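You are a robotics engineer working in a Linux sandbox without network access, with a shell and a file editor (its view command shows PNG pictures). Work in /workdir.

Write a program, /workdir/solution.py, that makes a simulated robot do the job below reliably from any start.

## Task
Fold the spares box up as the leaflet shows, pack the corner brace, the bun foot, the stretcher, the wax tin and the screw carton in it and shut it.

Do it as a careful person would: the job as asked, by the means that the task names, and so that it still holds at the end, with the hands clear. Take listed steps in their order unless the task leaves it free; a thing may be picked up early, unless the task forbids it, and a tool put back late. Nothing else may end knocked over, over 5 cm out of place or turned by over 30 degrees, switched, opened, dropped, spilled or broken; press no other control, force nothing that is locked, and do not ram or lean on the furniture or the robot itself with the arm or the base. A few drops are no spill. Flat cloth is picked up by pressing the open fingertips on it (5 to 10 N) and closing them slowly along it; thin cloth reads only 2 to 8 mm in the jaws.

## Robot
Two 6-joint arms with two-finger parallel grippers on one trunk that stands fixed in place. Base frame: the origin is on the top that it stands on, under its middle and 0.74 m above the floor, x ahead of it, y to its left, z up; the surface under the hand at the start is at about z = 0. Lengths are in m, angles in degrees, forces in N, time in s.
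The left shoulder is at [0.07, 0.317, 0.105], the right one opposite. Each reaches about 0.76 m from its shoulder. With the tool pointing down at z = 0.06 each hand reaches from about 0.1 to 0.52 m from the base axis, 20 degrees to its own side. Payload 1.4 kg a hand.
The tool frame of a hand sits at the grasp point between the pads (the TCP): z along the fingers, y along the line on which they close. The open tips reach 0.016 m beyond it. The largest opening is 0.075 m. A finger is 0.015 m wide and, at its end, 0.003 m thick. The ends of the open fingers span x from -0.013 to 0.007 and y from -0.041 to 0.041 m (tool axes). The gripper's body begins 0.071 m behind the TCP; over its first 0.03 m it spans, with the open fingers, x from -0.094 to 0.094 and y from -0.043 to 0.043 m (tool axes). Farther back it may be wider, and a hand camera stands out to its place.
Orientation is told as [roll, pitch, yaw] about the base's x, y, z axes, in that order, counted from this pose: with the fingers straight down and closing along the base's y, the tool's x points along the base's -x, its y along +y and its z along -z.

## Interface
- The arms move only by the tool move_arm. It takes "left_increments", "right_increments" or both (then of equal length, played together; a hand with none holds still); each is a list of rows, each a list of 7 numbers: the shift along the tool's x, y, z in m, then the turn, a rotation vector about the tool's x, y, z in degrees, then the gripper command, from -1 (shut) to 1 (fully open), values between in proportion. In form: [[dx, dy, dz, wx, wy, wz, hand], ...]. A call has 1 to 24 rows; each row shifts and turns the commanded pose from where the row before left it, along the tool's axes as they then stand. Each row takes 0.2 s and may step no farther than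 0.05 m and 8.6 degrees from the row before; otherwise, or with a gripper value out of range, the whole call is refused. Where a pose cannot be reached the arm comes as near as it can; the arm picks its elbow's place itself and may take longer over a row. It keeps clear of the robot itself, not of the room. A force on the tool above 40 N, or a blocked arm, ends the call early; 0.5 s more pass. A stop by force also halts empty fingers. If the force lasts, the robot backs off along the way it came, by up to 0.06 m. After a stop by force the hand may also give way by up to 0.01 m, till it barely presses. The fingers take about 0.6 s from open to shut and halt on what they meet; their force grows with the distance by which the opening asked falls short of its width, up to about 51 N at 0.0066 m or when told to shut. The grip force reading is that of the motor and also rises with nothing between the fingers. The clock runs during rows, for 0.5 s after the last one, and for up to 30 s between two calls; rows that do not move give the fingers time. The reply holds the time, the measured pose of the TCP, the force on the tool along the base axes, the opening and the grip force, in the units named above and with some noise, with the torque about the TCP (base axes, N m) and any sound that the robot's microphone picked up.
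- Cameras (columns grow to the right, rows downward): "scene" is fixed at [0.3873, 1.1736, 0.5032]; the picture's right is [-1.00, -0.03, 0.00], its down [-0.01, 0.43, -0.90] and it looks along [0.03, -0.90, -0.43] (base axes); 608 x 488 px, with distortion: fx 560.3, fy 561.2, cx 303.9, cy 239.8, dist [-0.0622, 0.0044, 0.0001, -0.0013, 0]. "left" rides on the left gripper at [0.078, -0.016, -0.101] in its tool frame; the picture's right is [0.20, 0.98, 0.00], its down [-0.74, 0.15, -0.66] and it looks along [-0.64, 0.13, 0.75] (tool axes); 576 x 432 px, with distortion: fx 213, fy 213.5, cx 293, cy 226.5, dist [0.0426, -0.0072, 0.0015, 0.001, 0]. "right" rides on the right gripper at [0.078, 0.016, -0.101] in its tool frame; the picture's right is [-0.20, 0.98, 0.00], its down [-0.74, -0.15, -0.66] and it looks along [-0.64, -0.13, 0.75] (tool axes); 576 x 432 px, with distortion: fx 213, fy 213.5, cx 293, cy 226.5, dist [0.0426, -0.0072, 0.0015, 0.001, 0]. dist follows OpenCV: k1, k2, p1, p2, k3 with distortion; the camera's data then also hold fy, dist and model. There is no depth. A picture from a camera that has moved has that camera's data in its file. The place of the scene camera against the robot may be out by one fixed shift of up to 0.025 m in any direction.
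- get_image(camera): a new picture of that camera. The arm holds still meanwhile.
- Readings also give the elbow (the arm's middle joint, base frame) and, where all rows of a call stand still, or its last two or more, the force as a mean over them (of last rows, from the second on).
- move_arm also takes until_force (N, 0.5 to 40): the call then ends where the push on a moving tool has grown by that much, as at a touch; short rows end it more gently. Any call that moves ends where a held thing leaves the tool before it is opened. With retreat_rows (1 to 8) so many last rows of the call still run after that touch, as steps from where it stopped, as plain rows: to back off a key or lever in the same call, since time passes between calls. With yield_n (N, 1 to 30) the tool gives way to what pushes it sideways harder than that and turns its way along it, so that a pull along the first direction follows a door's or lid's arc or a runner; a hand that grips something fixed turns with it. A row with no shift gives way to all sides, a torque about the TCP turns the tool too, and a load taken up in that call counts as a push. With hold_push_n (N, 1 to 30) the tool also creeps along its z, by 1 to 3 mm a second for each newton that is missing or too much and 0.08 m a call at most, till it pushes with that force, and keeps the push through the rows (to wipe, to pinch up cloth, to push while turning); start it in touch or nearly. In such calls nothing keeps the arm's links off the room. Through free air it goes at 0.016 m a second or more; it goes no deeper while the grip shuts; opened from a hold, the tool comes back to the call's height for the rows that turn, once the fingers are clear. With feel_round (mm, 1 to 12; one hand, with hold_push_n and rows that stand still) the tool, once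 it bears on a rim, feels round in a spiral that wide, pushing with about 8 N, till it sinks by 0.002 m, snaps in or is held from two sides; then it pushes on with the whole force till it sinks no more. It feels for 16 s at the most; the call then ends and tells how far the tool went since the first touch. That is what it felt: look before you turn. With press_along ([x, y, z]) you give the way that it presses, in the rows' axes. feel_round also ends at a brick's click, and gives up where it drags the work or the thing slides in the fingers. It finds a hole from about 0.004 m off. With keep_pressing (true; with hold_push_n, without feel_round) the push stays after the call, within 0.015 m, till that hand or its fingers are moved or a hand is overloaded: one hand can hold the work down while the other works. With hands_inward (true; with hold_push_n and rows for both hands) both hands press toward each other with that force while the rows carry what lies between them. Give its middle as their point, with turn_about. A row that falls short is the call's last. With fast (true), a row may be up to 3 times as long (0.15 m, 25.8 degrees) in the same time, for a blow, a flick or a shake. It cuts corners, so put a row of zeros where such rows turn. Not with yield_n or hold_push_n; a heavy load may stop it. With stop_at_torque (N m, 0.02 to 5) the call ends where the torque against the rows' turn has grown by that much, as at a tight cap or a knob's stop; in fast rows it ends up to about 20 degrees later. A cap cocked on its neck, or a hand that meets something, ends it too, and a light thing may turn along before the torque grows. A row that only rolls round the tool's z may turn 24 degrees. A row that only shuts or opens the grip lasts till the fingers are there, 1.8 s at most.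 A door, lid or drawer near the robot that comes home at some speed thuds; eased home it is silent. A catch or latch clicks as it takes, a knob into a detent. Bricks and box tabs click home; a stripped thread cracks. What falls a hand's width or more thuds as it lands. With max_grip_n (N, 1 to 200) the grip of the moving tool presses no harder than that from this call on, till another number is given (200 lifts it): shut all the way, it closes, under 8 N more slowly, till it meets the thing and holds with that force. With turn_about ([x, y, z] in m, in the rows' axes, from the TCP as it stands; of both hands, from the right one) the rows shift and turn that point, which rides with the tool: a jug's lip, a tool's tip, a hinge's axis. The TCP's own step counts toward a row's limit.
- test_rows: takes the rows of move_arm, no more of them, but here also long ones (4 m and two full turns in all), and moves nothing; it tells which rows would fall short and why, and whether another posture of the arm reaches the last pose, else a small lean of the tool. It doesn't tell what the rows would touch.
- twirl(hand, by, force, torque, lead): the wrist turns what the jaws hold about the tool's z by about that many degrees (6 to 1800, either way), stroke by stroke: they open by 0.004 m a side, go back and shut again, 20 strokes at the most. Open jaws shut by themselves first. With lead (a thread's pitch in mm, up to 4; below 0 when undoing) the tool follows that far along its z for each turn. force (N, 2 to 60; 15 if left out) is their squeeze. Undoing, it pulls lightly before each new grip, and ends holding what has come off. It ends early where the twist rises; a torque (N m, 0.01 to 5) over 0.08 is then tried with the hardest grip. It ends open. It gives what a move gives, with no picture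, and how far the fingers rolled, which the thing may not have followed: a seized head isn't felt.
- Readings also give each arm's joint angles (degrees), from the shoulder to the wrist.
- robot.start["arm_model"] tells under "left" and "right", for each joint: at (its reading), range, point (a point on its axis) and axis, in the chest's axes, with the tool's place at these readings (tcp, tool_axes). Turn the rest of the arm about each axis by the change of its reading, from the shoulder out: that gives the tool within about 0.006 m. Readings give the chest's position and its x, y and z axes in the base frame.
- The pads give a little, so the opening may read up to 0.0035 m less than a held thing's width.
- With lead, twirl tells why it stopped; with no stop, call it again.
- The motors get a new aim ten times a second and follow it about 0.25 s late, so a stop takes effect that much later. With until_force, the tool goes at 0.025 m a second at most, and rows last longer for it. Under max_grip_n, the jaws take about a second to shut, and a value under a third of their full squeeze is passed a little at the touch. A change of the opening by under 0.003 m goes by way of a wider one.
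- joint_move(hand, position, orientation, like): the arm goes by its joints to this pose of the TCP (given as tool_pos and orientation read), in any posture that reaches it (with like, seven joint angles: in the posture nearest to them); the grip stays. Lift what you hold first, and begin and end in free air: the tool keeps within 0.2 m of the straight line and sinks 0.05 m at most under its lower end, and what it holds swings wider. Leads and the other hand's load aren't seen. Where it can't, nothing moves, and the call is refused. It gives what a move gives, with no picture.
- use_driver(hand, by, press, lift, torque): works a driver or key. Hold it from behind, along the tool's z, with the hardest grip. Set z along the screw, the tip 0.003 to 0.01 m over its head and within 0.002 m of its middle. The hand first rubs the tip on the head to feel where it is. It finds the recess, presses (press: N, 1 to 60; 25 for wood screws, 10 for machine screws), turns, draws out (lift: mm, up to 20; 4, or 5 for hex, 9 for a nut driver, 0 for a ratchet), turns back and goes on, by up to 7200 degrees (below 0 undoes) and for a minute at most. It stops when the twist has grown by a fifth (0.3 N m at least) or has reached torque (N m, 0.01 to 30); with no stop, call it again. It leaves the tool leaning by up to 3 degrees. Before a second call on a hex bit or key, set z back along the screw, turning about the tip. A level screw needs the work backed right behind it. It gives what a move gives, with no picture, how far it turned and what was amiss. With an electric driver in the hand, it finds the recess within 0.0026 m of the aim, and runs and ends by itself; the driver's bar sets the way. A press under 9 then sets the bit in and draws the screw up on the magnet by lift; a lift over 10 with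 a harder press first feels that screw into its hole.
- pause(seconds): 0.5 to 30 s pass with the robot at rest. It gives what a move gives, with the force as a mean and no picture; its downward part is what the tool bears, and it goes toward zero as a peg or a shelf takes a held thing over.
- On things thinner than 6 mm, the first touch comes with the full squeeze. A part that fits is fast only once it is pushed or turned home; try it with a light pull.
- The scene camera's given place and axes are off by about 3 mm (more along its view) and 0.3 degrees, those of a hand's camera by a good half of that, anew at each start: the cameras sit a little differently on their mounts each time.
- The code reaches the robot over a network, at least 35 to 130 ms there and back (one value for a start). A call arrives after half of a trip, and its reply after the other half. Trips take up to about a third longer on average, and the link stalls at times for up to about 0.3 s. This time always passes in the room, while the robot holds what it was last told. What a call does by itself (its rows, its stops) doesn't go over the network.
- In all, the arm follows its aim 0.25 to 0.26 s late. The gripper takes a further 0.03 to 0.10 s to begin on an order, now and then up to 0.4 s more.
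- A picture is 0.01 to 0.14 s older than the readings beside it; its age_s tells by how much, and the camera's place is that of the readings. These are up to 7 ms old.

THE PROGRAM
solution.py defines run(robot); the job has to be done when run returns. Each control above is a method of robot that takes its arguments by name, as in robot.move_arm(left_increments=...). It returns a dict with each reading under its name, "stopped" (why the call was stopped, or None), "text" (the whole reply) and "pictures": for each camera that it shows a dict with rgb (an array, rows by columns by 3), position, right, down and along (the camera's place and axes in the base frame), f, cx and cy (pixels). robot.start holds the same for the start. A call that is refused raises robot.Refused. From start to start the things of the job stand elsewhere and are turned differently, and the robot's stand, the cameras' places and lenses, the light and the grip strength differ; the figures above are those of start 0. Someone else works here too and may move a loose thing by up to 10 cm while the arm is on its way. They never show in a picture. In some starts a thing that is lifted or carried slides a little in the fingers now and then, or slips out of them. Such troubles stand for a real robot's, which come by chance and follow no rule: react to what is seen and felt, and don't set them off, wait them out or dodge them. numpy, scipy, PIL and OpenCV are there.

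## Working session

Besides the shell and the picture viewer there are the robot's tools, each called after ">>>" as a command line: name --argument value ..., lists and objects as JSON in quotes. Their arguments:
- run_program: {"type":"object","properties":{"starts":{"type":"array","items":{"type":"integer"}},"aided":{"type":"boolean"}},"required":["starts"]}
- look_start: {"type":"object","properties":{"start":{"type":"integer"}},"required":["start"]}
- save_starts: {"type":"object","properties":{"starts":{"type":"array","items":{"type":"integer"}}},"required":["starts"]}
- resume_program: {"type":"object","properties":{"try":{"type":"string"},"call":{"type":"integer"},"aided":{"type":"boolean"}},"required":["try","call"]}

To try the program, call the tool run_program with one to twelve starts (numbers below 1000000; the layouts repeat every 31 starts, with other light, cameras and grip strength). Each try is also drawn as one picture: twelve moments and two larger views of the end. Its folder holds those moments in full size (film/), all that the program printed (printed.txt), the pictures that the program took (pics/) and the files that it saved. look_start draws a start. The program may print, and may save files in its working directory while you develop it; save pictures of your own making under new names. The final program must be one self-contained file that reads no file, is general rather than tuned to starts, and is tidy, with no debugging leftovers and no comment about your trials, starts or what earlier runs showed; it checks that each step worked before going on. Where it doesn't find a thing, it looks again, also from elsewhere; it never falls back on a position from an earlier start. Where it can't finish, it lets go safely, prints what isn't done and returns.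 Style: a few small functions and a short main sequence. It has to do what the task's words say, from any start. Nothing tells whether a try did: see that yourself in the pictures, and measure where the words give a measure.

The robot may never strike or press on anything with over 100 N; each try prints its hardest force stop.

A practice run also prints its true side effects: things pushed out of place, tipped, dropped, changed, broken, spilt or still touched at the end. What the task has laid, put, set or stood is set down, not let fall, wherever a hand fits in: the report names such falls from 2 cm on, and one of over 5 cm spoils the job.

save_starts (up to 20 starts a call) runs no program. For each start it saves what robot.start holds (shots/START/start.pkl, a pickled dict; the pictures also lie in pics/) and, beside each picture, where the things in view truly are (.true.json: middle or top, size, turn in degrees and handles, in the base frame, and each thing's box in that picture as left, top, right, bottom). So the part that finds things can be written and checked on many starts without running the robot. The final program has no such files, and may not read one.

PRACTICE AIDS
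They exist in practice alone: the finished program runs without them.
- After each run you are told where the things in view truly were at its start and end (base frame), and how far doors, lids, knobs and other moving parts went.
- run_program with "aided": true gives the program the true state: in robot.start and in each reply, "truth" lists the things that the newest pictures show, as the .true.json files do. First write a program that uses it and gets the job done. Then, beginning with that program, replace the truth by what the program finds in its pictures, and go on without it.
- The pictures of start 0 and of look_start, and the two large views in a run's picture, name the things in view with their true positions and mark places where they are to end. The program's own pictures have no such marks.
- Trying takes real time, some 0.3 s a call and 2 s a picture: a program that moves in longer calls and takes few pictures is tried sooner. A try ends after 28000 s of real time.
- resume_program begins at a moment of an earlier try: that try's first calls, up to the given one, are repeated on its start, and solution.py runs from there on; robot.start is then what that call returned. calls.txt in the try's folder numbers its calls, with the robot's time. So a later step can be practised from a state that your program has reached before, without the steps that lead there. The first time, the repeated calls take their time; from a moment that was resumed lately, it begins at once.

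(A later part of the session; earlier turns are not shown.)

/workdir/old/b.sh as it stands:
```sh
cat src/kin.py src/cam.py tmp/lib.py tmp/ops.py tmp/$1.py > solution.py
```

```bash
cd /workdir && wc -l src/* && cat b.sh && cat src/10_geometry.py src/20_card.py
```

```text
  166 src/10_geometry.py
   59 src/20_card.py
  115 src/30_room.py
  152 src/40_arms.py
  323 src/50_see.py
  127 src/55_look.py
  148 src/60_stage.py
  266 src/70_fold.py
  156 src/80_pack.py
   93 src/90_main.py
 1605 total
# b.sh CHEAT UNTIL [RUN STEP] : development build;  b.sh final
if [ "$1" = final ]; then cat src/*.py > solution.py; exit; fi
cat src/*.py tmp/debug.py > solution.py
echo "CHEAT=$1; UNTIL=$2; RESUME=None" >> solution.py
if [ -n "$3" ]; then r=$(basename $(ls -d runs/$3*|head -1)); echo "RESUME=('$r',$4)" >> solution.py; python3 -c "import pickle; print('$r call',pickle.load(open('runs/$r/state$4.pkl','rb'))['n'])"; fi
"""Folds the spares box, packs the five spares in it and shuts it.

Lengths are in mm, angles in degrees and forces in N. Poses are 4 x 4 matrices, and most
helpers also take stacks of them. A hand's pose is that of the point between its fingertips.
"""
import re
from collections import namedtuple
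from itertools import product

import cv2
import numpy as np
from numpy.linalg import inv, norm
from scipy.spatial import cKDTree
from scipy.spatial.transform import Rotation

LEFT, RIGHT = "left", "right"
OTHER = {LEFT: RIGHT, RIGHT: LEFT}


class Snag(Exception):
    """A step didn't go as planned."""


# ---------------------------------------------------------------- geometry

X, Y, Z = np.eye(3)
DOWN = np.diag([-1.0, 1, -1, 1])


def sin(degrees):
    return np.sin(np.radians(degrees))


def cos(degrees):
    return np.cos(np.radians(degrees))


def atan(y, x):
    return np.degrees(np.arctan2(y, x))


def dot(a, b):
    return (a * b).sum(-1)


def vector(*parts):
    return np.stack(np.broadcast_arrays(*parts), -1).astype(float)


def grid(*axes):
    """Every combination of the values, one array for each axis."""
    return [a.ravel() for a in np.meshgrid(*axes, indexing="ij")]


def shift(x=0, y=0, z=0):
    p = vector(x, y, z)
    T = np.tile(np.eye(4), p.shape[:-1] + (1, 1))
    T[..., :3, 3] = p
    return T


def spin(axis, degrees):
    K = np.zeros((4, 4))
    K[:3, :3] = [[0, -axis[2], axis[1]], [axis[2], 0, -axis[0]], [-axis[1], axis[0], 0]]
    degrees = np.asarray(degrees, float)[..., None, None]
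    return np.eye(4) + sin(degrees) * K + (1 - cos(degrees)) * (K @ K)


def flat(x, y, heading):
    return shift(x, y) @ spin(Z, heading)


def place(T):
    return T[..., :3, 3]


def heading(T):
    return atan(T[..., 1, 0], T[..., 0, 0])


def apply(T, points):
    """Rows of points, given in the frame T, in the frame that T is given in."""
    return np.asarray(points, float) @ np.swapaxes(T[..., :3, :3], -1, -2) + T[..., None, :3, 3]


def rotation(T):
    return Rotation.from_matrix(T[..., :3, :3]).as_rotvec(degrees=True)


def motion(move, turn):
    T = shift(*move)
    T[:3, :3] = Rotation.from_rotvec(turn, degrees=True).as_matrix()
    return T


def between(A, B, part):
    change = inv(A) @ B
    return A @ motion(place(change) * part, rotation(change) * part)


def rows_needed(A, B, length, angle):
    change = inv(A) @ B
    return int(max(norm(place(change)) / length, norm(rotation(change)) / angle)) + 1


def to_segment(points, a, b):
    along = np.clip(dot(points - a, b - a) / dot(b - a, b - a), 0, 1)
    return norm(points - a - along[..., None] * (b - a), axis=-1)


def along_outline(corners, spacing):
    """Evenly spaced points on a closed outline, its direction there and the number of each one's side."""
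    corners = np.array(corners, float)
    found = []
    for side, (a, b) in enumerate(zip(corners, np.roll(corners, -1, 0))):
        count = int(norm(b - a) / spacing + 0.5)
        found += [(a + (b - a) * (k + 0.5) / count, (b - a) / norm(b - a), side) for k in range(count)]
    return [np.array(column) for column in zip(*found)]


# ---------------------------------------------------------------- the arms' kinematics

FOOT = {LEFT: vector(60, 300, 0), RIGHT: vector(60, -300, 0)}
UPPER, FORE, WRIST, CRANK = 264, 252.3, 73.9, 13.76
JOINTS = [(shift(z=105), Z, 0), (shift(20), Y, 0), (shift(z=UPPER), Y, -CRANK),
          (shift(z=FORE), Y, CRANK), (shift(z=WRIST), -X, 0), (shift(), Z, 0)]
TIP, TCP = shift(44, 0, 184.4), shift(z=-18)
JOINT_RANGE = np.array([[-148, -88, 24, -88, -88, -118], [148, 118, 175, 88, 88, 118]])
STIFFNESS = np.radians([80e3, 80e3, 80e3, 10e3, 10e3, 10e3])


def links(hand, q):
    """The frames of the six links and of the fingertips at these joint angles."""
    frames = [shift(*FOOT[hand])]
    for k, (offset, axis, zero) in enumerate(JOINTS):
        frames.append(frames[-1] @ offset @ spin(axis, q[..., k] + zero))
    return frames[1:] + [frames[-1] @ TIP]


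def joints(hand, T):
    """The joint angles for a hand's pose; out of reach, the elbow's is out of its range."""
    wrist = place(T @ inv(TIP)) - FOOT[hand] - 105 * Z
    azimuth = atan(wrist[..., 1], wrist[..., 0])
    out, side = vector(cos(azimuth), sin(azimuth), 0), vector(-sin(azimuth), cos(azimuth), 0)
    x, z = T[..., :3, 0], T[..., :3, 2]
    yaw = np.degrees(np.arcsin(np.clip(dot(z, side), -1, 1)))
    pitch = atan(dot(z, out), z[..., 2]) % 360
    r, h = dot(wrist, out) - 20 - WRIST * sin(pitch), wrist[..., 2] - WRIST * cos(pitch)
    stretch = (r * r + h * h - UPPER ** 2 - FORE ** 2) / (2 * UPPER * FORE)
    bend = np.degrees(np.arccos(np.clip(stretch, -1, 1)))
    shoulder = atan(r, h) - atan(FORE * sin(bend), UPPER + FORE * cos(bend))
    elbow = bend + CRANK - 100 * np.maximum(stretch - 1, 0)
    level = vector(cos(azimuth) * cos(pitch), sin(azimuth) * cos(pitch), -sin(pitch))
    roll = atan(dot(np.cross(level, x), z), dot(level, x))
    return vector(azimuth, shoulder, elbow, pitch - shoulder - bend - CRANK, yaw, roll)


def give(hand, q, load):
    """How far the soft joints give way when the hand exerts a force and a moment, in its own axes."""
    frames = links(hand, q)
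    force, moment = (dot(frames[-1][..., :3, :3], load[..., None, k:k + 3]) for k in (0, 3))
    torques = [dot(T[..., :3, :3] @ axis, np.cross(place(frames[-1]) - place(T), force) + moment)
               for T, (_, axis, _) in zip(frames, JOINTS)]
    return vector(*torques) / STIFFNESS


# ---------------------------------------------------------------- the box
# Its frame lies under the middle of its floor, with x toward its left side and y toward its front.

Panel = namedtuple("Panel", "parent crease corners")
CARD, WALL = 3, 53


def panel(parent, corners):
    """A panel whose outline starts and ends on its crease. The crease's frame has y pointing into it."""
    corners = np.array(corners, float)
    middle, (dx, dy) = (corners[0] + corners[-1]) / 2, corners[0] - corners[-1]
    if (corners.mean(0) - middle) @ (-dy, dx) < 0:
        return panel(parent, corners[::-1])
    return Panel(parent, flat(*middle, atan(dy, dx)), np.c_[corners, np.zeros(len(corners))])


def blank():
    def mirrored(*half):
        return [*half, *((-x, y) for x, y in half[::-1])]

    panels = {"floor": panel(None, mirrored((101.5, -84.2), (101.5, 84.2))),
              "front wall": panel("floor", mirrored((100, 84.2), (100, 135.1))),
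              "wall top": panel("front wall", mirrored((99, 135.1), (99, 141.8))),
              "inner wall": panel("wall top", mirrored((98.5, 141.8), (96, 191.8))),
              "back wall": panel("floor", mirrored((100, -84.2), (100, -135.1))),
              "lid": panel("back wall", mirrored((97, -135.1), (97, -292.3))),
              "flap": panel("lid", mirrored((92, -292.3), (81, -336.4)))}
    side = np.array([(101.5, -80.7), (152.7, -80.7), (152.7, 80.7), (101.5, 80.7)])
    ear = np.array([(151, 80.7), (151, 121), (141, 141.3), (103.7, 141.3), (103.7, 80.7)])
    wing = np.array([(97, -140), (113, -147), (126, -163), (139.8, -187), (139.8, -270), (97, -287)])
    for name, way in (("left", 1), ("right", -1)):
        panels[name + " side"] = panel("floor", side * (way, 1))
        panels[name + " front ear"] = panel(name + " side", ear * (way, 1))
        panels[name + " back ear"] = panel(name + " side", ear * (way, -1))
        panels[name + " wing"] = panel("lid", wing * (way, 1))
    return panels


PANELS = blank()


def hinge(angle):
    """Folding by an angle, in the crease's frame."""
    return shift(z=CARD / 2) @ spin(X, angle) @ shift(z=-CARD / 2)


def folded(name, angles):
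    """How a panel has moved from its place in the flat blank."""
    parent, crease, _ = PANELS[name]
    if parent is None:
        return shift()
    return folded(parent, angles) @ crease @ hinge(angles.get(name, 0)) @ inv(crease)


def rim(angles, spacing=20):
    """Points all along the panels' edges, in the box's frame."""
    return np.vstack([apply(folded(name, angles), along_outline(p.corners, spacing)[0]) for name, p in PANELS.items()])
```

```bash
cd /workdir && cat src/30_room.py src/40_arms.py
```

```text
# ---------------------------------------------------------------- what stands on the bench

Solid = namedtuple("Solid", "colour size rounding corners")


def prism(colour, outline, height):
    corners = np.array([(x * way, y, z) for x, y in outline for way in (1, -1) for z in (0, height)], float)
    return Solid(colour, np.ptp(corners, axis=0), 0, corners)


def disc(colour, *rings):
    angles = np.arange(0, 360, 30)
    corners = np.vstack([vector(r * cos(angles), r * sin(angles), z) for r, z in rings])
    return Solid(colour, np.ptp(corners, axis=0), max(rings)[0], corners)


SOLIDS = {"stretcher": prism("wood", [(80, -10.5), (80, 10.5)], 21),
          "corner brace": prism("wood", [(42, -18), (7, 18)], 31),
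          "screw carton": prism("carton", [(31, -20), (31, 20)], 26),
          "bun foot": disc("wood", (18, 0), (26, 8), (26, 14), (17, 28)),
          "wax tin": disc("yellow", (26, 0), (26, 21)),
          "tape measure": prism("green", [(38, -33), (38, 33)], 38)}
LEAFLET, LEAFLET_SLOPE = np.array([420, 297, 150]), 62.6
BENCH = flat(60, 300, -49)  # x runs across the bench, from its front edge to the wall
BENCH_DEPTH = 640

# Balls that cover a hand (x, y, z, radius, jaw that they ride on) and its arm (link, x, z, radius).
FINGER_BALLS = [(x, y * jaw, z, r, jaw) for jaw in (1, -1) for x, y, z, r in
                [(0, 1, -4, 4), (-5, 3, -18, 6), (0, 6, -35, 7), (-25, 6, -35, 7), (-3, 11, -62, 11), (-48, 11, -62, 11)]]
HAND_BALLS = np.array(FINGER_BALLS + [(x, y, -100, 17, 0) for x in (-8, -44, -80) for y in (-30, 30)]
                      + [(-44, 0, -145, 32, 0), (-44, 0, -184, 35, 0), (30, 0, -138, 14, 0), (78, 16, -119, 20, 0)], float)
ARM_BALLS = [(3, -40, 74, 36), (3, 0, 0, 40), (2, -15, 190, 35), (2, -30, 130, 35), (2, -45, 70, 35), (2, -30, 5, 65),
             (1, 0, 180, 45), (1, 0, 100, 45)]
RADII = np.r_[HAND_BALLS[:, 3], [ball[3] for ball in ARM_BALLS]]


def to_block(points, T, size, rounding=0):
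    """Distance from a block whose middle is at T."""
    beyond = np.abs((points - place(T)) @ T[:3, :3]) - size / 2 + (rounding, rounding, 0)
    across = norm(np.maximum(beyond[..., :2], 0), axis=-1) + np.minimum(beyond[..., :2].max(-1), 0) - rounding
    above = beyond[..., 2]
    return np.hypot(np.maximum(across, 0), np.maximum(above, 0)) + np.minimum(np.maximum(across, above), 0)


def to_solid(points, name, T):
    if name == "leaflet":
        return to_block(points, T @ spin(X, LEAFLET_SLOPE) @ shift(0, LEAFLET[1] / 2, -LEAFLET[2] / 2), LEAFLET)
    solid = SOLIDS[name]
    return to_block(points, T @ shift(z=solid.size[2] / 2), solid.size, solid.rounding)


def to_fixtures(points):
    """Distance from the wall and from the robot's mast."""
    return np.min([BENCH_DEPTH - (points - place(BENCH)) @ BENCH[:3, 0], to_segment(points, 0 * Z, 50 * Z) - 50,
                   to_segment(points, 50 * Z, vector(-50, 0, 500)) - 28], axis=0)


def balls(hand, q, width):
    """Where the balls that cover the hand and its arm are."""
    frames = links(hand, q)
    local = HAND_BALLS[:, :3] + np.multiply.outer(np.multiply(width, 0.5), HAND_BALLS[:, 4:] * Y)
    arm = [apply(frames[link], [(x, 0, z)]) for link, x, z, _ in ARM_BALLS]
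    return np.concatenate([apply(frames[-1], local * (1, -1 if hand == LEFT else 1, 1))] + arm, axis=-2)


def own_room(hand, q, width):
    """Room that an arm has to its joints' limits and to itself."""
    frames, count = links(hand, q), len(HAND_BALLS)
    centres = balls(hand, q, width)[..., :count, :]
    column = to_segment(centres, FOOT[hand], FOOT[hand] + 105 * Z) - 62
    upper_arm = to_segment(centres, place(frames[1])[..., None, :], place(frames[2])[..., None, :]) - 49
    limits = 3 * np.minimum(q - JOINT_RANGE[0], JOINT_RANGE[1] - q).min(-1)
    return np.minimum(limits, (np.minimum(column, upper_arm) - RADII[:count]).min(-1))


def gap_between(centres, others):
    gaps = norm(centres[..., :, None, :] - others[..., None, :, :], axis=-1) - RADII[:, None] - RADII
    return gaps.min((-1, -2)) - 12


class Scene:
    """What is known of the box and the other things."""

    def __init__(self):
        self.box, self.angles, self.places = None, {}, {}

    def distance(self, points, ignoring=()):
        """Distance of points from all that isn't named."""
        found = [to_solid(points, name, T) for name, T in self.places.items() if name not in ignoring]
        if self.box is not None and "box" not in ignoring:
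            found.append(cKDTree(apply(self.box, rim(self.angles, 8))).query(points, distance_upper_bound=60)[0] - CARD)
        return np.min(found + [to_fixtures(points)], axis=0)

    def room(self, centres, ignoring=()):
        """Room around an arm's balls; the fingers may touch the bench if that is named."""
        first = len(FINGER_BALLS) if "bench" in ignoring else 0
        return np.minimum((self.distance(centres, ignoring) - RADII).min(-1), (centres[..., 2] - RADII)[..., first:].min(-1))


def route(start, goal, room, wanted, spread):
    """Points on a way from start to goal, by a detour if need be, where room(points) is as wanted or as at the ends."""
    part = np.linspace(0, 1, 20)[:, None]
    random = np.random.default_rng(0)
    ends = room(np.array([start, goal])) - 2
    for scale in (0, 0.3, 0.6, 1, 1, 1.5, 1.5):
        aside = random.normal(size=(2, 120 if scale else 1, 1, len(start))) * spread * scale
        corners = [start, 0.8 * start + 0.2 * goal + aside[0], 0.2 * start + 0.8 * goal + (aside[0] + aside[1]) / 2, goal]
        ways = np.concatenate([a + (b - a) * part for a, b in zip(corners, corners[1:])], axis=1)
        needed = np.minimum(*(end + 10 * norm((ways - p) / spread, axis=-1) for end, p in zip(ends, (start, goal))))
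        clear = ways[(room(ways) >= np.minimum(needed, wanted)).all(1)]
        if len(clear):
            return min(clear, key=lambda way: norm(np.diff(way, axis=0) / spread, axis=1).sum())
    raise Snag("there is no clear way")


# ---------------------------------------------------------------- moving the arms

Step = namedtuple("Step", "pose width load", defaults=[np.zeros(6)])
PARKED = {LEFT: np.array([70.0, -15, 85, 72, 0, 0]), RIGHT: np.array([32.0, -20, 85, 75, 0, 0])}
FULL_GRIP = 200


class Slipped(Snag):
    """What the hand held has left it."""


def exerting(T, width, *pushes, moment=(0, 0, 0)):
    """A step that exerts a moment and forces, each given with the point where it acts."""
    force = sum((np.array(f, float) for f, _ in pushes), np.zeros(3))
    moment = sum((np.cross(p - place(T), f) for f, p in pushes), np.array(moment, float))
    return Step(T, width, np.r_[force @ T[:3, :3], moment @ T[:3, :3]])


def moved(T, steps):
    return [step._replace(pose=T @ step.pose) for step in steps]


class Arms:
    """Moves the hands by true poses, and has them push by aiming beyond what they touch."""

    def __init__(self, robot):
        self.robot, self.reply = robot, robot.start
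        self.error = {hand: np.zeros(6) for hand in FOOT}
        self.command = {hand: self.read(hand) for hand in FOOT}
        self.step = {hand: Step(self.pose(hand), self.width(hand)) for hand in FOOT}
        self.heard = ""

    def read(self, hand):
        T = shift(*np.multiply(self.reply[hand + "_tool_pos"], 1000))
        T[:3, :3] = Rotation.from_euler("xyz", self.reply[hand + "_orientation"], degrees=True).as_matrix()
        return T @ DOWN

    def angles(self, hand):
        return joints(hand, self.read(hand) @ inv(TCP)) + self.error[hand]

    def pose(self, hand):
        return links(hand, self.angles(hand))[-1]

    def width(self, hand):
        return self.reply[hand + "_width"] * 1000

    def correct(self, hand, error):
        """Take note of how far the joints truly are from their readings."""
        q = joints(hand, self.step[hand].pose) + error - self.error[hand]
        self.error[hand], self.step[hand] = error, self.step[hand]._replace(pose=links(hand, q)[-1])

    def aim(self, hand, step):
        q = joints(hand, step.pose)
        q = q + give(hand, q, step.load) - self.error[hand]
        return links(hand, np.clip(q, *JOINT_RANGE))[-1] @ TCP

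    def rows(self, hand, aims):
        rows = []
        for T, width in aims:
            change, self.command[hand] = inv(self.command[hand]) @ T, T
            rows.append(np.r_[place(change) / 1000, rotation(change), np.clip(width / 37.5 - 1, -1, 1)].tolist())
        return rows

    def send(self, hand, aims, carrying, options):
        """Go through pairs of a commanded pose and an opening, a row for each unless it is too far."""
        fine, last = [], self.command[hand]
        for T, width in aims:
            count = rows_needed(last, T, 46, 8)
            fine += [(between(last, T, (k + 1) / count), width) for k in range(count)]
            last = T
        for first in range(0, len(fine), 24):
            self.reply = self.robot.move_arm(**{hand + "_increments": self.rows(hand, fine[first:first + 24])}, **options)
            text = self.reply["text"]
            self.heard += " ".join(re.findall("heard:.*", text))
            if self.reply["stopped"] or "out of reach" in text:
                self.interrupted(hand, carrying)
                row = int(re.search(r"in row (\d+)", text)[1])
                return self.send(hand, fine[first + row - 1:], carrying, options)

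    def interrupted(self, hand, carrying):
        """Give up the move, unless it was only card that eased off the fingers."""
        text, other = self.reply["text"], OTHER[hand]
        for each in FOOT if self.reply["stopped"] else [hand]:
            self.command[each] = self.read(each)
        if "held thing" in text and not carrying:
            if self.step[other].load.any():
                self.move(other, self.step[other])
            return
        self.step[hand] = Step(self.pose(hand), self.step[hand].width)
        if "held thing" in text:
            raise Slipped("it slipped from the fingers")
        raise Snag(f"the {hand} arm was stopped: {self.reply['stopped'] or 'out of reach'}")

    def move(self, hand, *steps, pace=20, rows=1, hold=0, grip=None, carrying=False):
        """Go straight from step to step, by at most pace mm a row, and stay at the last for hold rows."""
        aims = []
        for step in steps:
            last, self.step[hand] = self.step[hand], step
            count = max(rows, rows_needed(last.pose, step.pose, pace, 7.5))
            for part in np.arange(1, count + 1) / count:
                width, load = (a + (b - a) * part for a, b in zip(last[1:], step[1:]))
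                aims.append((self.aim(hand, Step(between(last.pose, step.pose, part), width, load)), width))
        self.send(hand, aims + aims[-1:] * hold, carrying, {"max_grip_n": grip} if grip else {})

    def set_jaws(self, hand, width, grip=FULL_GRIP):
        self.move(hand, self.step[hand]._replace(width=width), grip=grip)
        return self.width(hand)


def free_room(job, hand, q, width, ignoring=()):
    """Room around an arm at these joint angles, with the other one where it is."""
    centres, other = balls(hand, q, width), OTHER[hand]
    return np.min([own_room(hand, q - job.arms.error[hand], width), job.scene.room(centres, ignoring),
                   gap_between(centres, balls(other, job.arms.angles(other), job.arms.width(other)))], axis=0)


def travel(job, hand, T, width, cargo=None):
    """Take a hand through free air to a pose; cargo is the corners of what it holds, in its frame."""
    def room(q):
        found = free_room(job, hand, q, max(width, job.arms.width(hand)))
        if cargo is None:
            return found
        corners = apply(links(hand, q)[-1], cargo)
        return np.minimum(found, np.minimum(job.scene.distance(corners), corners[..., 2]).min(-1))

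    way = route(joints(hand, job.arms.step[hand].pose), joints(hand, T), room, 14, np.array([15, 20, 25, 20, 15, 25]))
    gone = np.r_[0, np.cumsum(norm(np.diff(way, axis=0) * (1.2, 1.2, 1, 1, 0.8, 0.6), axis=1))]
    marks = np.linspace(0, gone[-1], int(gone[-1] / (4.5 if cargo is None else 3)) + 2)[1:]
    poses = links(hand, vector(*(np.interp(marks, gone, column) for column in way.T)))[-1]
    job.arms.move(hand, *(Step(pose, width) for pose in poses), pace=46, carrying=cargo is not None)


def park(job, hand):
    if norm(job.arms.angles(hand) - PARKED[hand]) > 8:
        travel(job, hand, links(hand, PARKED[hand])[-1], 0)


def let_go(job):
    """Ease off both hands, open them a little and lift them clear."""
    arms = job.arms
    for hand in FOOT:
        arms.move(hand, Step(arms.pose(hand), arms.step[hand].width), rows=5)
    for hand in FOOT:
        T = arms.pose(hand)
        if T[2, 3] < 85:
            width = arms.set_jaws(hand, min(75, arms.width(hand) + 14))
            ups = shift(z=90 - T[2, 3]) @ T @ spin(Y, -np.arange(0, 30, 5))
            ups = np.r_[ups, [T @ shift(z=-60)]]
            room = own_room(hand, joints(hand, ups), width)
            arms.move(hand, Step(ups[np.argmax(np.minimum(room, 5))], width), pace=8)
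```

```bash
cd /workdir && cat src/50_see.py src/55_look.py
```

```text
# ---------------------------------------------------------------- pictures

def ramp(value, low, high):
    return np.clip((value - low) / (high - low), 0, 1)


# How much a pixel has each colour, from how much lighter, redder and yellower than the bench it is.
COLOURS = {"card": lambda light, red, yellow: ramp(red + yellow, 0.08, 0.34) * ramp(np.abs(red - 0.66 * yellow), 0.14, 0.08),
           "wood": lambda light, red, yellow: ramp(red - 0.66 * yellow, 0.04, 0.13) * ramp(red, 0.08, 0.2),
           "yellow": lambda light, red, yellow: ramp(yellow - 1.5 * red, 0.1, 0.3) * ramp(red - 0.09 * yellow, -0.01, 0.02),
           "green": lambda light, red, yellow: ramp(yellow - 1.5 * red, 0.15, 0.45) * ramp(red - 0.09 * yellow, 0.02, -0.01),
           "paper": lambda light, red, yellow: ramp(light, 0.2, 0.45) * ramp(red + yellow, 0.25, 0.15),
           "carton": lambda light, red, yellow: np.maximum(COLOURS["paper"](light + 0.1, red, yellow), ramp(red + yellow, -0.1, -0.3))}


class View:
    """A picture, with its lens, its camera's pose and the part of it that the robot hides."""

    def __init__(self, picture, camera):
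        self.camera, self.dist = camera, np.array(picture.get("dist", np.zeros(5)), float)
        self.lens = np.array([[picture["f"], 0, picture["cx"]], [0, picture.get("fy", picture["f"]), picture["cy"]], [0, 0, 1.0]])
        self.pose = shift(*np.multiply(picture["position"], 1000))
        self.pose[:3, :3] = Rotation.from_matrix(np.column_stack([picture[k] for k in ("right", "down", "along")])).as_matrix()
        r, g, b = cv2.split(np.log(cv2.GaussianBlur(np.asarray(picture["rgb"], np.float32), (0, 0), 0.7) + 8))
        self.tones = np.array([g, r - g, g - b])
        self.shown = np.ones(g.shape, np.float32)

    def project(self, points, pose=None):
        """The pixels of points, far outside the picture where the lens can't see them; and pixels to a mm there."""
        pose = self.pose if pose is None else pose
        seen = (points - place(pose)) @ pose[:3, :3]
        depth = np.maximum(seen[..., 2], norm(seen[..., :2], axis=-1) / 4 + 0.1)
        x, y = seen[..., 0] / depth, seen[..., 1] / depth
        k1, k2, p1, p2, k3 = self.dist
        r2 = np.minimum(x * x + y * y, 3.2)
        scale = 1 + r2 * (k1 + r2 * (k2 + r2 * k3))
        u, v = x * scale + 2 * p1 * x * y + p2 * (r2 + 2 * x * x), y * scale + p1 * (r2 + 2 * y * y) + 2 * p2 * x * y
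        return vector(u, v) * self.lens.diagonal()[:2] + self.lens[:2, 2], self.lens[0, 0] / depth

    def on_level(self, pixels, z):
        """The points at height z that these pixels show."""
        x, y = cv2.undistortPoints(np.reshape(pixels, (-1, 1, 2)).astype(float), self.lens, self.dist)[:, 0].T
        rays = vector(x, y, 1) @ self.pose[:3, :3].T
        return place(self.pose) + rays * (z - self.pose[2, 3]) / np.minimum(rays[:, 2:], -1e-3)

    def blot(self, mask, corners):
        """Clear the part of a mask that a convex body covers."""
        hull = cv2.convexHull(self.project(corners)[0].round().astype(np.int32))
        cv2.fillConvexPoly(mask, hull, 0)

    def colour(self, name):
        return COLOURS[name](*self.tones).astype(np.float32)


def sample(image, pixels):
    rows = pixels.reshape(-1, pixels.shape[-2], 2).astype(np.float32)
    return cv2.remap(image, rows, None, cv2.INTER_LINEAR).reshape(pixels.shape[:-1])


class Eyes:
    """Takes pictures, and knows how the cameras sit and how they show the grey of the bench."""

    def __init__(self, robot):
        self.robot, self.grey, self.given = robot, {}, {}
        for hand in FOOT:
            tool = shift(*np.multiply(robot.start[hand + "_tool_pos"], 1000))
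            tool[:3, :3] = Rotation.from_matrix(np.transpose(robot.start["arm_model"][hand]["tool_axes"])).as_matrix()
            self.given[hand] = TCP @ inv(tool) @ View(robot.start["pictures"][hand], hand).pose
        self.mount = dict(self.given)

    def picture(self, job, camera):
        view = View(self.robot.get_image(camera=camera)["pictures"][camera], camera)
        if camera in FOOT:
            view.joints = joints(camera, view.pose @ inv(self.given[camera]))
            view.pose = links(camera, view.joints + job.arms.error[camera])[-1] @ self.mount[camera]
        for hand in FOOT:
            self.hide_arm(view, hand, job.arms.angles(hand), job.arms.width(hand))
        self.balance(view)
        return view

    def hide_arm(self, view, hand, q, width):
        own = len(HAND_BALLS) + 2 if hand == view.camera else 0
        centres = np.vstack([balls(hand, q, width)[own:], FOOT[hand] + np.outer((30, 90, 150), Z)])
        pixels, scales = view.project(centres)
        for pixel, radius in zip(pixels.astype(int).tolist(), scales * (np.r_[RADII[own:], 45, 45, 45] + 8)):
            cv2.circle(view.shown, pixel, int(min(radius, 250)), 0, -1)
        if own:
            T = view.pose @ inv(self.mount[hand])
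            finger = np.vstack([vector(*grid((8, -8), (-1.5, 5), 2)), vector(*grid((9, -72), (-3, 29), -74))]) + Y * width / 2
            for part in (finger, finger * (1, -1, 1), vector(*grid((9, -96), np.array([1, -1]) * max(52, width / 2 + 30), (-72, -150)))):
                view.blot(view.shown, apply(T, part))

    def balance(self, view):
        """Make the picture's tones relative to the bench's."""
        pixels = view.project(apply(BENCH, vector(*grid(np.arange(0, 360, 12), np.arange(-550, 650, 12), 0))))[0]
        tones = np.array([sample(tone, pixels) for tone in view.tones]).T
        grey = (sample(view.shown, pixels) == 1) & (np.abs(tones[:, 1:].sum(1)) < 0.2) & (tones[:, 0] > 4.2)
        known = self.grey.setdefault(view.camera, [])
        if grey.sum() > 60:
            known.append(np.median(tones[grey], axis=0))
        view.tones -= np.median(known or [(4.7, 0, 0)], axis=0).astype(np.float32)[:, None, None]


def search(score, guesses, reaches, arm):
    """The best of the guesses (x, y, heading), refined at ever shorter reach, and its score; arm is the thing's radius."""
    random = np.random.default_rng(0)
    for reach in reaches:
        scores = np.concatenate([score(flat(*guesses[k:k + 1000].T), reach) for k in range(0, len(guesses), 1000)])
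        best = guesses[np.argsort(-scores)[:8]]
        guesses = np.vstack([best, best.repeat(25, 0) + random.normal(size=(200, 3)) * reach * (0.6, 0.6, 35 / arm)])
    return flat(*best[0]), scores.max()


def guesses_near(T, distance, turn, count=200):
    spread = np.random.default_rng(1).uniform(-1, 1, (count, 3)) * (distance, distance, turn)
    return vector(T[0, 3], T[1, 3], heading(T)) + np.vstack([np.zeros(3), spread])


# ---------------------------------------------------------------- finding the box

def depth_inside(name, points):
    """How far points of the flat blank lie inside a panel's outline."""
    corners = PANELS[name].corners
    inward = np.cross(Z, np.roll(corners, -1, 0) - corners)
    inward /= norm(inward, axis=1)[:, None]
    return (points @ inward.T - dot(corners, inward)).min(-1)


def panel_edges(name):
    """Points on a panel's free edges and on its own crease, the way along them, and which are on the crease."""
    points, along, side = along_outline(PANELS[name].corners, 6)
    crease = (side == len(PANELS[name].corners) - 1) & (name != "floor")
    joined = np.max([depth_inside(other, points + np.cross(along, Z) * 0.3) for other in PANELS], axis=0) > 0
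    return [each[crease | ~joined] for each in (points + Z * CARD / 2, along, crease)]


EDGES = {name: panel_edges(name) for name in PANELS}


def box_edges(angles):
    """Points on the box's edges, points a mm along them and points a mm outside; and which of them make a line."""
    points, sharp = [], []
    shape = np.broadcast(0, *angles.values()).shape
    for name, (on, along, crease) in EDGES.items():
        T = np.broadcast_to(folded(name, angles), shape + (4, 4))
        points.append([apply(T, on + offset) for offset in (0, along, np.cross(along, Z))])
        sharp.append(~crease | (np.broadcast_to(angles.get(name, 0), shape)[..., None] > 40))
    return *np.concatenate(points, axis=-2), np.concatenate(sharp, axis=-1)


def unhidden(points, eye, angles):
    """Which points no panel hides from the eye, all in the box's frame."""
    clear = True
    for name in PANELS:
        T = shift(z=-CARD / 2) @ inv(folded(name, angles))
        a, b = apply(T, points), apply(T, [eye])
        part = a[..., 2] / (a[..., 2] - b[..., 2] + 1e-9)
        clear = clear & ~((part > 0.02) & (part < 1) & (depth_inside(name, a + (b - a) * part[..., None]) > -1.5))
    return clear


def across(view, on, along, outside, pose=None):
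    """Pixels of points on edges, the outward way across the edges in the picture, and pixels to a mm."""
    pixels, scale = view.project(on, pose)
    way = (view.project(along, pose)[0] - pixels)[..., ::-1] * (1, -1)
    way /= norm(way, axis=-1, keepdims=True) + 1e-9
    return pixels, way * np.sign(dot(view.project(outside, pose)[0] - pixels, way))[..., None], scale


def edge_match(view, box, angles, thin=1):
    """A function that tells, for poses of the box, how well each of its edge points shows, and if it should."""
    *points, sharp = box_edges(angles)
    sharp = (sharp & unhidden(points[0], place(inv(box) @ view.pose), angles))[..., ::thin]
    card = view.colour("card")

    def match(boxes, reach):
        pixels, way, scale = across(view, *(apply(boxes, each[..., ::thin, :]) for each in points))
        way = way * np.maximum(reach * scale, 1.3)[..., None]
        (card_in, light_in, shown_in), (card_out, light_out, shown_out) = (
            [sample(image, side) for image in (card, view.tones[0], view.shown)] for side in (pixels - way, pixels + way))
        shading = card_in * card_out * ramp(np.abs(light_in - light_out), 0.03, 0.3) * (reach < 6)
        shown = sharp * shown_in * shown_out
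        return (card_in - card_out + 0.7 * shading) * shown, shown

    return match


def fit_box(views, box, angles, guesses, reaches):
    """The pose of the box, and the share of its edges that show where they should."""
    matches = [edge_match(view, box, angles, 1 + len(guesses) // 2000) for view in views]
    box, _ = search(lambda boxes, reach: sum(match(boxes, reach)[0].sum(-1) for match in matches), guesses, reaches, 170)
    found, shown = np.sum([np.sum(match(box, 3), axis=1) for match in matches], axis=0)
    return box, found / (shown + 10)


def fit_angle(view, box, angles, name):
    """The angle of a crease."""
    trials = np.arange(-4, 125, 0.5)
    match = edge_match(view, box, {**angles, name: trials})
    scores = sum((found - 0.1 * shown).sum(-1) for found, shown in (match(box, 1.5), match(box, 3)))
    return trials[np.argmax(np.convolve(np.pad(scores, 2, "edge"), np.ones(5), "valid"))]


def flat_outline():
    """Points on the top edge of the flat blank where it borders on the bench, as box_edges gives them."""
    on, along, outside, sharp = box_edges({})
    free = sharp & (np.max([depth_inside(name, on + 7 * (outside - on)) for name in PANELS], axis=0) < -3)
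    free &= ~((on[:, 1] > 190) & (np.abs(np.abs(on[:, 0]) - 56) < 20))  # the tabs
    return np.array([on, along, outside])[:, free]


def find_outline(view, pose, outline, reach):
    """The points of the blank's outline that show within reach pixels of their place, their pixels and the way across."""
    pixels, way, _ = across(view, *outline, pose)
    steps = np.arange(-reach - 2, reach + 2.1, 0.5)
    lines = pixels[:, None] + way[:, None] * steps[:, None]
    profile = sample(view.colour("card") if reach > 4 else view.tones.sum(0), lines)
    drop = profile[:, :-4] - profile[:, 4:]
    peak = np.maximum(drop - 0.7 * drop.max(1, keepdims=True), 0) * (np.abs(np.arange(drop.shape[1]) - drop.argmax(1)[:, None]) < 4)
    offset = peak @ steps[2:-2] / (peak.sum(1) + 1e-9)
    good = (drop.max(1) > 0.12) & (np.abs(offset) < reach) & (sample(view.shown, lines).min(1) == 1)
    return good, (pixels + way * offset[:, None])[good], way[good]


def calibrate(job, views):
    """Fit the joints' errors, the cameras' mounts and the blank's pose to its outline; the miss in pixels."""
    eyes, box, outline = job.eyes, job.scene.box, flat_outline()
    doubt = np.r_[30, 30, 5, [0.7, 0.7, 0.7, 2, 2, 4, 1.5, 1.5, 1.5, 0.2, 0.2, 0.2] * 2, np.ones(6 * len(views))]
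    found = np.zeros(len(doubt))

    def poses(view, x):
        camera = links(view.camera, view.joints + x[3:9] + x[15:])[-1] @ eyes.given[view.camera] @ motion(x[9:12], x[12:15])
        return camera, box @ flat(*x[:3])

    for reach in (32, 32, 20, 10, 6, 4, 3, 3):
        doubt[27:] = 0.15 if reach < 10 else 0.03
        stiff, misses = np.diag(doubt ** -2.0), []
        pull = stiff @ found
        for k, view in enumerate(views):
            part = np.r_[:3, np.arange(3, 15) + 12 * (view.camera == RIGHT), 27 + 6 * k:33 + 6 * k]
            camera, blank_pose = poses(view, found[part])
            facing_away = dot(outline[2] - outline[0], place(inv(blank_pose) @ camera) - outline[0]) < 0
            points = outline + np.outer(facing_away, Z) * CARD / 2
            good, pixels, way = find_outline(view, camera, apply(blank_pose, points), reach)
            miss = np.array([dot(view.project(apply(B, points[0, good]), C)[0] - pixels, way)
                             for C, B in (poses(view, x) for x in found[part] + 1e-4 * np.eye(22, 21, -1))])
            slope, weight = (miss[1:] - miss[0]) / 1e-4, 4 / (1 + (miss[0] / max(0.4, reach / 8)) ** 2)
            stiff[np.ix_(part, part)] += slope * weight @ slope.T
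            pull[part] += slope * weight @ miss[0]
            misses += [np.median(np.abs(miss[0])) if good.sum() > 20 else reach]
        found -= np.linalg.solve(stiff, pull)
    if np.percentile(misses, 75) > 0.7:
        raise Snag("the blank's outline doesn't fit the pictures")
    job.scene.box = box @ flat(*found[:3])
    for hand, x in zip(FOOT, found[3:27].reshape(2, 12)):
        job.arms.correct(hand, x[:6])
        eyes.mount[hand] = eyes.given[hand] @ motion(x[6:9], x[9:])
    for view, play in zip(views, found[27:].reshape(-1, 6)):
        view.pose = links(view.camera, view.joints + job.arms.error[view.camera] + play)[-1] @ eyes.mount[view.camera]


# ---------------------------------------------------------------- finding the other things

def looks(name):
    """A thing's colour and the corners of the part of it that has that colour."""
    if name == "leaflet":
        return "paper", apply(spin(X, LEAFLET_SLOPE), vector(*grid((-0.5, 0.5), (0, 1), 0)) * LEAFLET)
    colour, size, _, corners = SOLIDS[name]
    if colour in ("carton", "yellow"):
        corners = corners[corners[:, 2] == size[2]]
    return colour, corners * ((0.85, 0.95, 1) if name == "stretcher" else 1)


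def silhouette_match(view, colour, shown, corners, reach):
    """For convex bodies, how much more of a colour lies just inside their outline than outside, and how much shows."""
    pixels, scale = view.project(corners)
    ways = vector(cos(np.arange(0, 360, 15)), sin(np.arange(0, 360, 15)))
    hull = np.take_along_axis(pixels, np.argmax(pixels @ ways.T, axis=1)[..., None], axis=1)
    sides = np.roll(hull, -1, 1) - hull
    length = norm(sides, axis=-1) + 1e-6
    out = sides[..., ::-1] * (1, -1) / length[..., None] * np.maximum(reach * scale.mean(1), 1.2)[:, None, None]
    found = visible = 0
    for part in (0.1, 0.3, 0.5, 0.7, 0.9):
        inner, outer = hull + part * sides - out, hull + part * sides + out
        weight = sample(shown, inner) * sample(shown, outer) * length / length.sum(1, keepdims=True) / 5
        found, visible = found + dot(sample(colour, inner) - sample(colour, outer), weight), visible + weight.sum(1)
    return np.array([found, visible])


def blob_guesses(view, colour, level):
    """A guess at every heading for each patch of a colour on the bench."""
    _, _, stats, centres = cv2.connectedComponentsWithStats(cv2.morphologyEx(np.uint8(colour > 0.5), cv2.MORPH_CLOSE, np.ones((3, 3))))
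    points = view.on_level(centres, level)
    across_bench = apply(inv(BENCH), points)[:, 0]
    area = stats[:, cv2.CC_STAT_AREA] / view.project(points)[1] ** 2
    points = points[(area > 250) & (area < 15000) & (across_bench > -30) & (across_bench < BENCH_DEPTH) & (norm(points, axis=1) < 1150)]
    return [guesses_near(shift(*point), 22, 180, 400) for point in points]


def fit_thing(scene, name, views, guesses=None, reaches=(7, 5, 3, 2, 1.2, 1)):
    """The pose of a thing that fits the pictures best, and how well (0 to 1)."""
    colour_name, corners = looks(name)
    images = []
    for view in views:
        shown = view.shown.copy()
        for other, T in scene.places.items():
            if other != name and looks(other)[0] in ("paper", colour_name):
                view.blot(shown, apply(T, looks(other)[1]))
        images.append((view, view.colour(colour_name), shown))
    if guesses is None:
        guesses = [each for view, colour, shown in images for each in blob_guesses(view, colour * shown, corners[:, 2].mean())]
        if not guesses:
            return None, 0
        guesses = np.vstack(guesses)[::1 + len(guesses) // 15]

    def score(poses, reach):
        found, visible = sum(silhouette_match(*each, apply(poses, corners), reach) for each in images)
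        return found / np.maximum(visible + 0.1, 0.8)

    T, _ = search(score, guesses, reaches, norm(corners[:, :2], axis=1).max())
    return T, score(T[None], max(3, reaches[-1]))[0]


# ---------------------------------------------------------------- looking

SEEN = 0.5


def viewpoints(job, hand, target, distance, spread=1.0):
    """Hand poses with room around them whose camera has a point in plain sight; and how steeply each looks down."""
    turn, lean, tilt, ahead, aside, farther = np.random.default_rng(0).uniform(-1, 1, (6, 700))
    outward = target - FOOT[hand]
    T = spin(Z, atan(outward[1], outward[0]) + 70 * spread * turn) @ spin(X, 25 * spread * lean) @ hand_down(0, 22 + 42 * tilt)
    seen = shift(*place(job.eyes.mount[hand])) @ spin(Y, 7 * ahead - 17) @ spin(X, 10 * aside) @ shift(z=distance * (1 + 0.2 * spread * farther))
    T = shift(*(target - place(T @ seen)).T) @ T
    T, seen = (each[free_room(job, hand, joints(hand, T), 0) > 18] for each in (T, seen))
    if not len(T):
        raise Snag("there is nowhere to look from")
    return T, -(T @ seen)[:, 2, 2]


def look_at(job, hand, target, distance=250):
    poses, steep = viewpoints(job, hand, target, distance)
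    way = norm(joints(hand, poses) - job.arms.angles(hand), axis=1)
    travel(job, hand, poses[np.argmax(steep - way / 600)], 0)
    return job.eyes.picture(job, hand)


def look_all_round(job, hand, target, count):
    """Pictures of a point from postures as different as can be."""
    poses, steep = viewpoints(job, hand, target, 290, 1.3)
    poses = poses[steep > min(0.6, np.median(steep))]
    q = joints(hand, poses) / (15, 15, 20, 25, 20, 45)
    chosen = [int(np.argmin(norm(joints(hand, poses) - job.arms.angles(hand), axis=1)))]
    while len(chosen) < count:
        chosen.append(int(np.argmax(norm(q[:, None] - q[chosen], axis=-1).min(1))))
    views = []
    while chosen:
        here = chosen.pop(0)
        travel(job, hand, poses[here], 0)
        job.arms.set_jaws(hand, 0)
        views.append(job.eyes.picture(job, hand))
        chosen.sort(key=lambda k: norm(q[k] - q[here]))
    return views


def survey(job):
    """Find the blank and the leaflet, learn the arms' errors from the blank, and find the loose things."""
    scene = job.scene
    overview = job.eyes.picture(job, "scene")
    scene.places["leaflet"], _ = fit_thing(scene, "leaflet", [overview], guesses_near(on_bench((400, 200, -90)), 220, 30, 20000), (16, 12, 8, 5, 4))
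    scene.box, _ = fit_box([overview], on_bench(HOME), {}, guesses_near(on_bench(HOME), 200, 90, 9000), (25, 18, 12, 8, 5, 3))
    views = []
    for hand, target in ((LEFT, shift(0, -50)), (RIGHT, shift(0, -190))):
        park(job, OTHER[hand])
        views += look_all_round(job, hand, place(scene.box @ target), 10)
    calibrate(job, views)
    scene.places["leaflet"], _ = fit_thing(scene, "leaflet", views, guesses_near(scene.places["leaflet"], 30, 4), (16, 10, 6, 4, 3))
    for name in ("tape measure", "wax tin", "screw carton", "stretcher", "bun foot", "corner brace"):
        hunt(job, name, views)


def hunt(job, name, views):
    """Find a thing in these pictures, or else look for it all over the bench."""
    spots = [(RIGHT, 380, -200), (RIGHT, 520, -150), (RIGHT, 380, -400), (RIGHT, 230, -150),
             (LEFT, 150, 480), (LEFT, 400, 500), (LEFT, 200, 680), (LEFT, 200, 230), (LEFT, 200, 0)]
    if SOLIDS[name].colour == "wood":
        spots = spots[4:] + spots[:4]
    while True:
        T, score = fit_thing(job.scene, name, views[::-1][:24])
        if score > SEEN:
            job.scene.places[name] = T
            return
        if not spots:
            raise Snag(f"the {name} is nowhere to be seen")
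        hand, *spot = spots.pop(0)
        park(job, OTHER[hand])
        views.append(look_at(job, hand, place(on_bench((*spot, 0))), 300))


def check_spare(job, hand, name):
    """Look whether a spare is still where it was, and just where."""
    T, score = fit_thing(job.scene, name, [job.eyes.picture(job, hand)], guesses_near(job.scene.places[name], 8, 8), (4, 2, 1.2, 1))
    if score < 0.25:
        raise Snag(f"the {name} has moved")


def find_spare(job, name, hand):
    """Take a close look at a spare, wherever it has got to."""
    places = job.scene.places
    for _ in range(3):
        before = places[name]
        view = look_at(job, hand, place(before), 200)
        T, score = fit_thing(job.scene, name, [view], guesses_near(before, 25, 180, 1500))
        if score > SEEN:
            places[name] = T
            return
        hunt(job, name, [view])
    raise Snag(f"the {name} can't be made out")


def check_box(job, hand):
    scene = job.scene
    box, score = fit_box([job.eyes.picture(job, hand)], scene.box, scene.angles, guesses_near(scene.box, 8, 2), (5, 3, 2, 1, 0.7))
    if score < 0.15:
        raise Snag("the box has moved")
    scene.box = box


def inspect(job, hand, crease=None):
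    """Look at the box from above for its pose, and for the angle of a crease."""
    scene = job.scene
    target = folded(crease, scene.angles) @ PANELS[crease].crease if crease else shift(0, -40)
    view = look_at(job, hand, place(scene.box @ target) * 0.75 + place(scene.box @ shift(0, -80)) * 0.25, 220 if crease else 300)
    box, score = fit_box([view], scene.box, scene.angles, guesses_near(scene.box, 25, 6), (12, 8, 5, 3, 2, 1))
    if score < 0.3:
        box, score = fit_box([view], scene.box, scene.angles, guesses_near(scene.box, 130, 45, 5000), (25, 18, 12, 8, 5, 3, 2, 1))
    if score < 0.3:
        raise Snag("the box can't be made out")
    scene.box = box
    if crease:
        scene.angles[crease] = fit_angle(view, box, scene.angles, crease)


def look_again(job):
    if job.arms.error[LEFT].any():
        park(job, RIGHT)
        inspect(job, LEFT)
```

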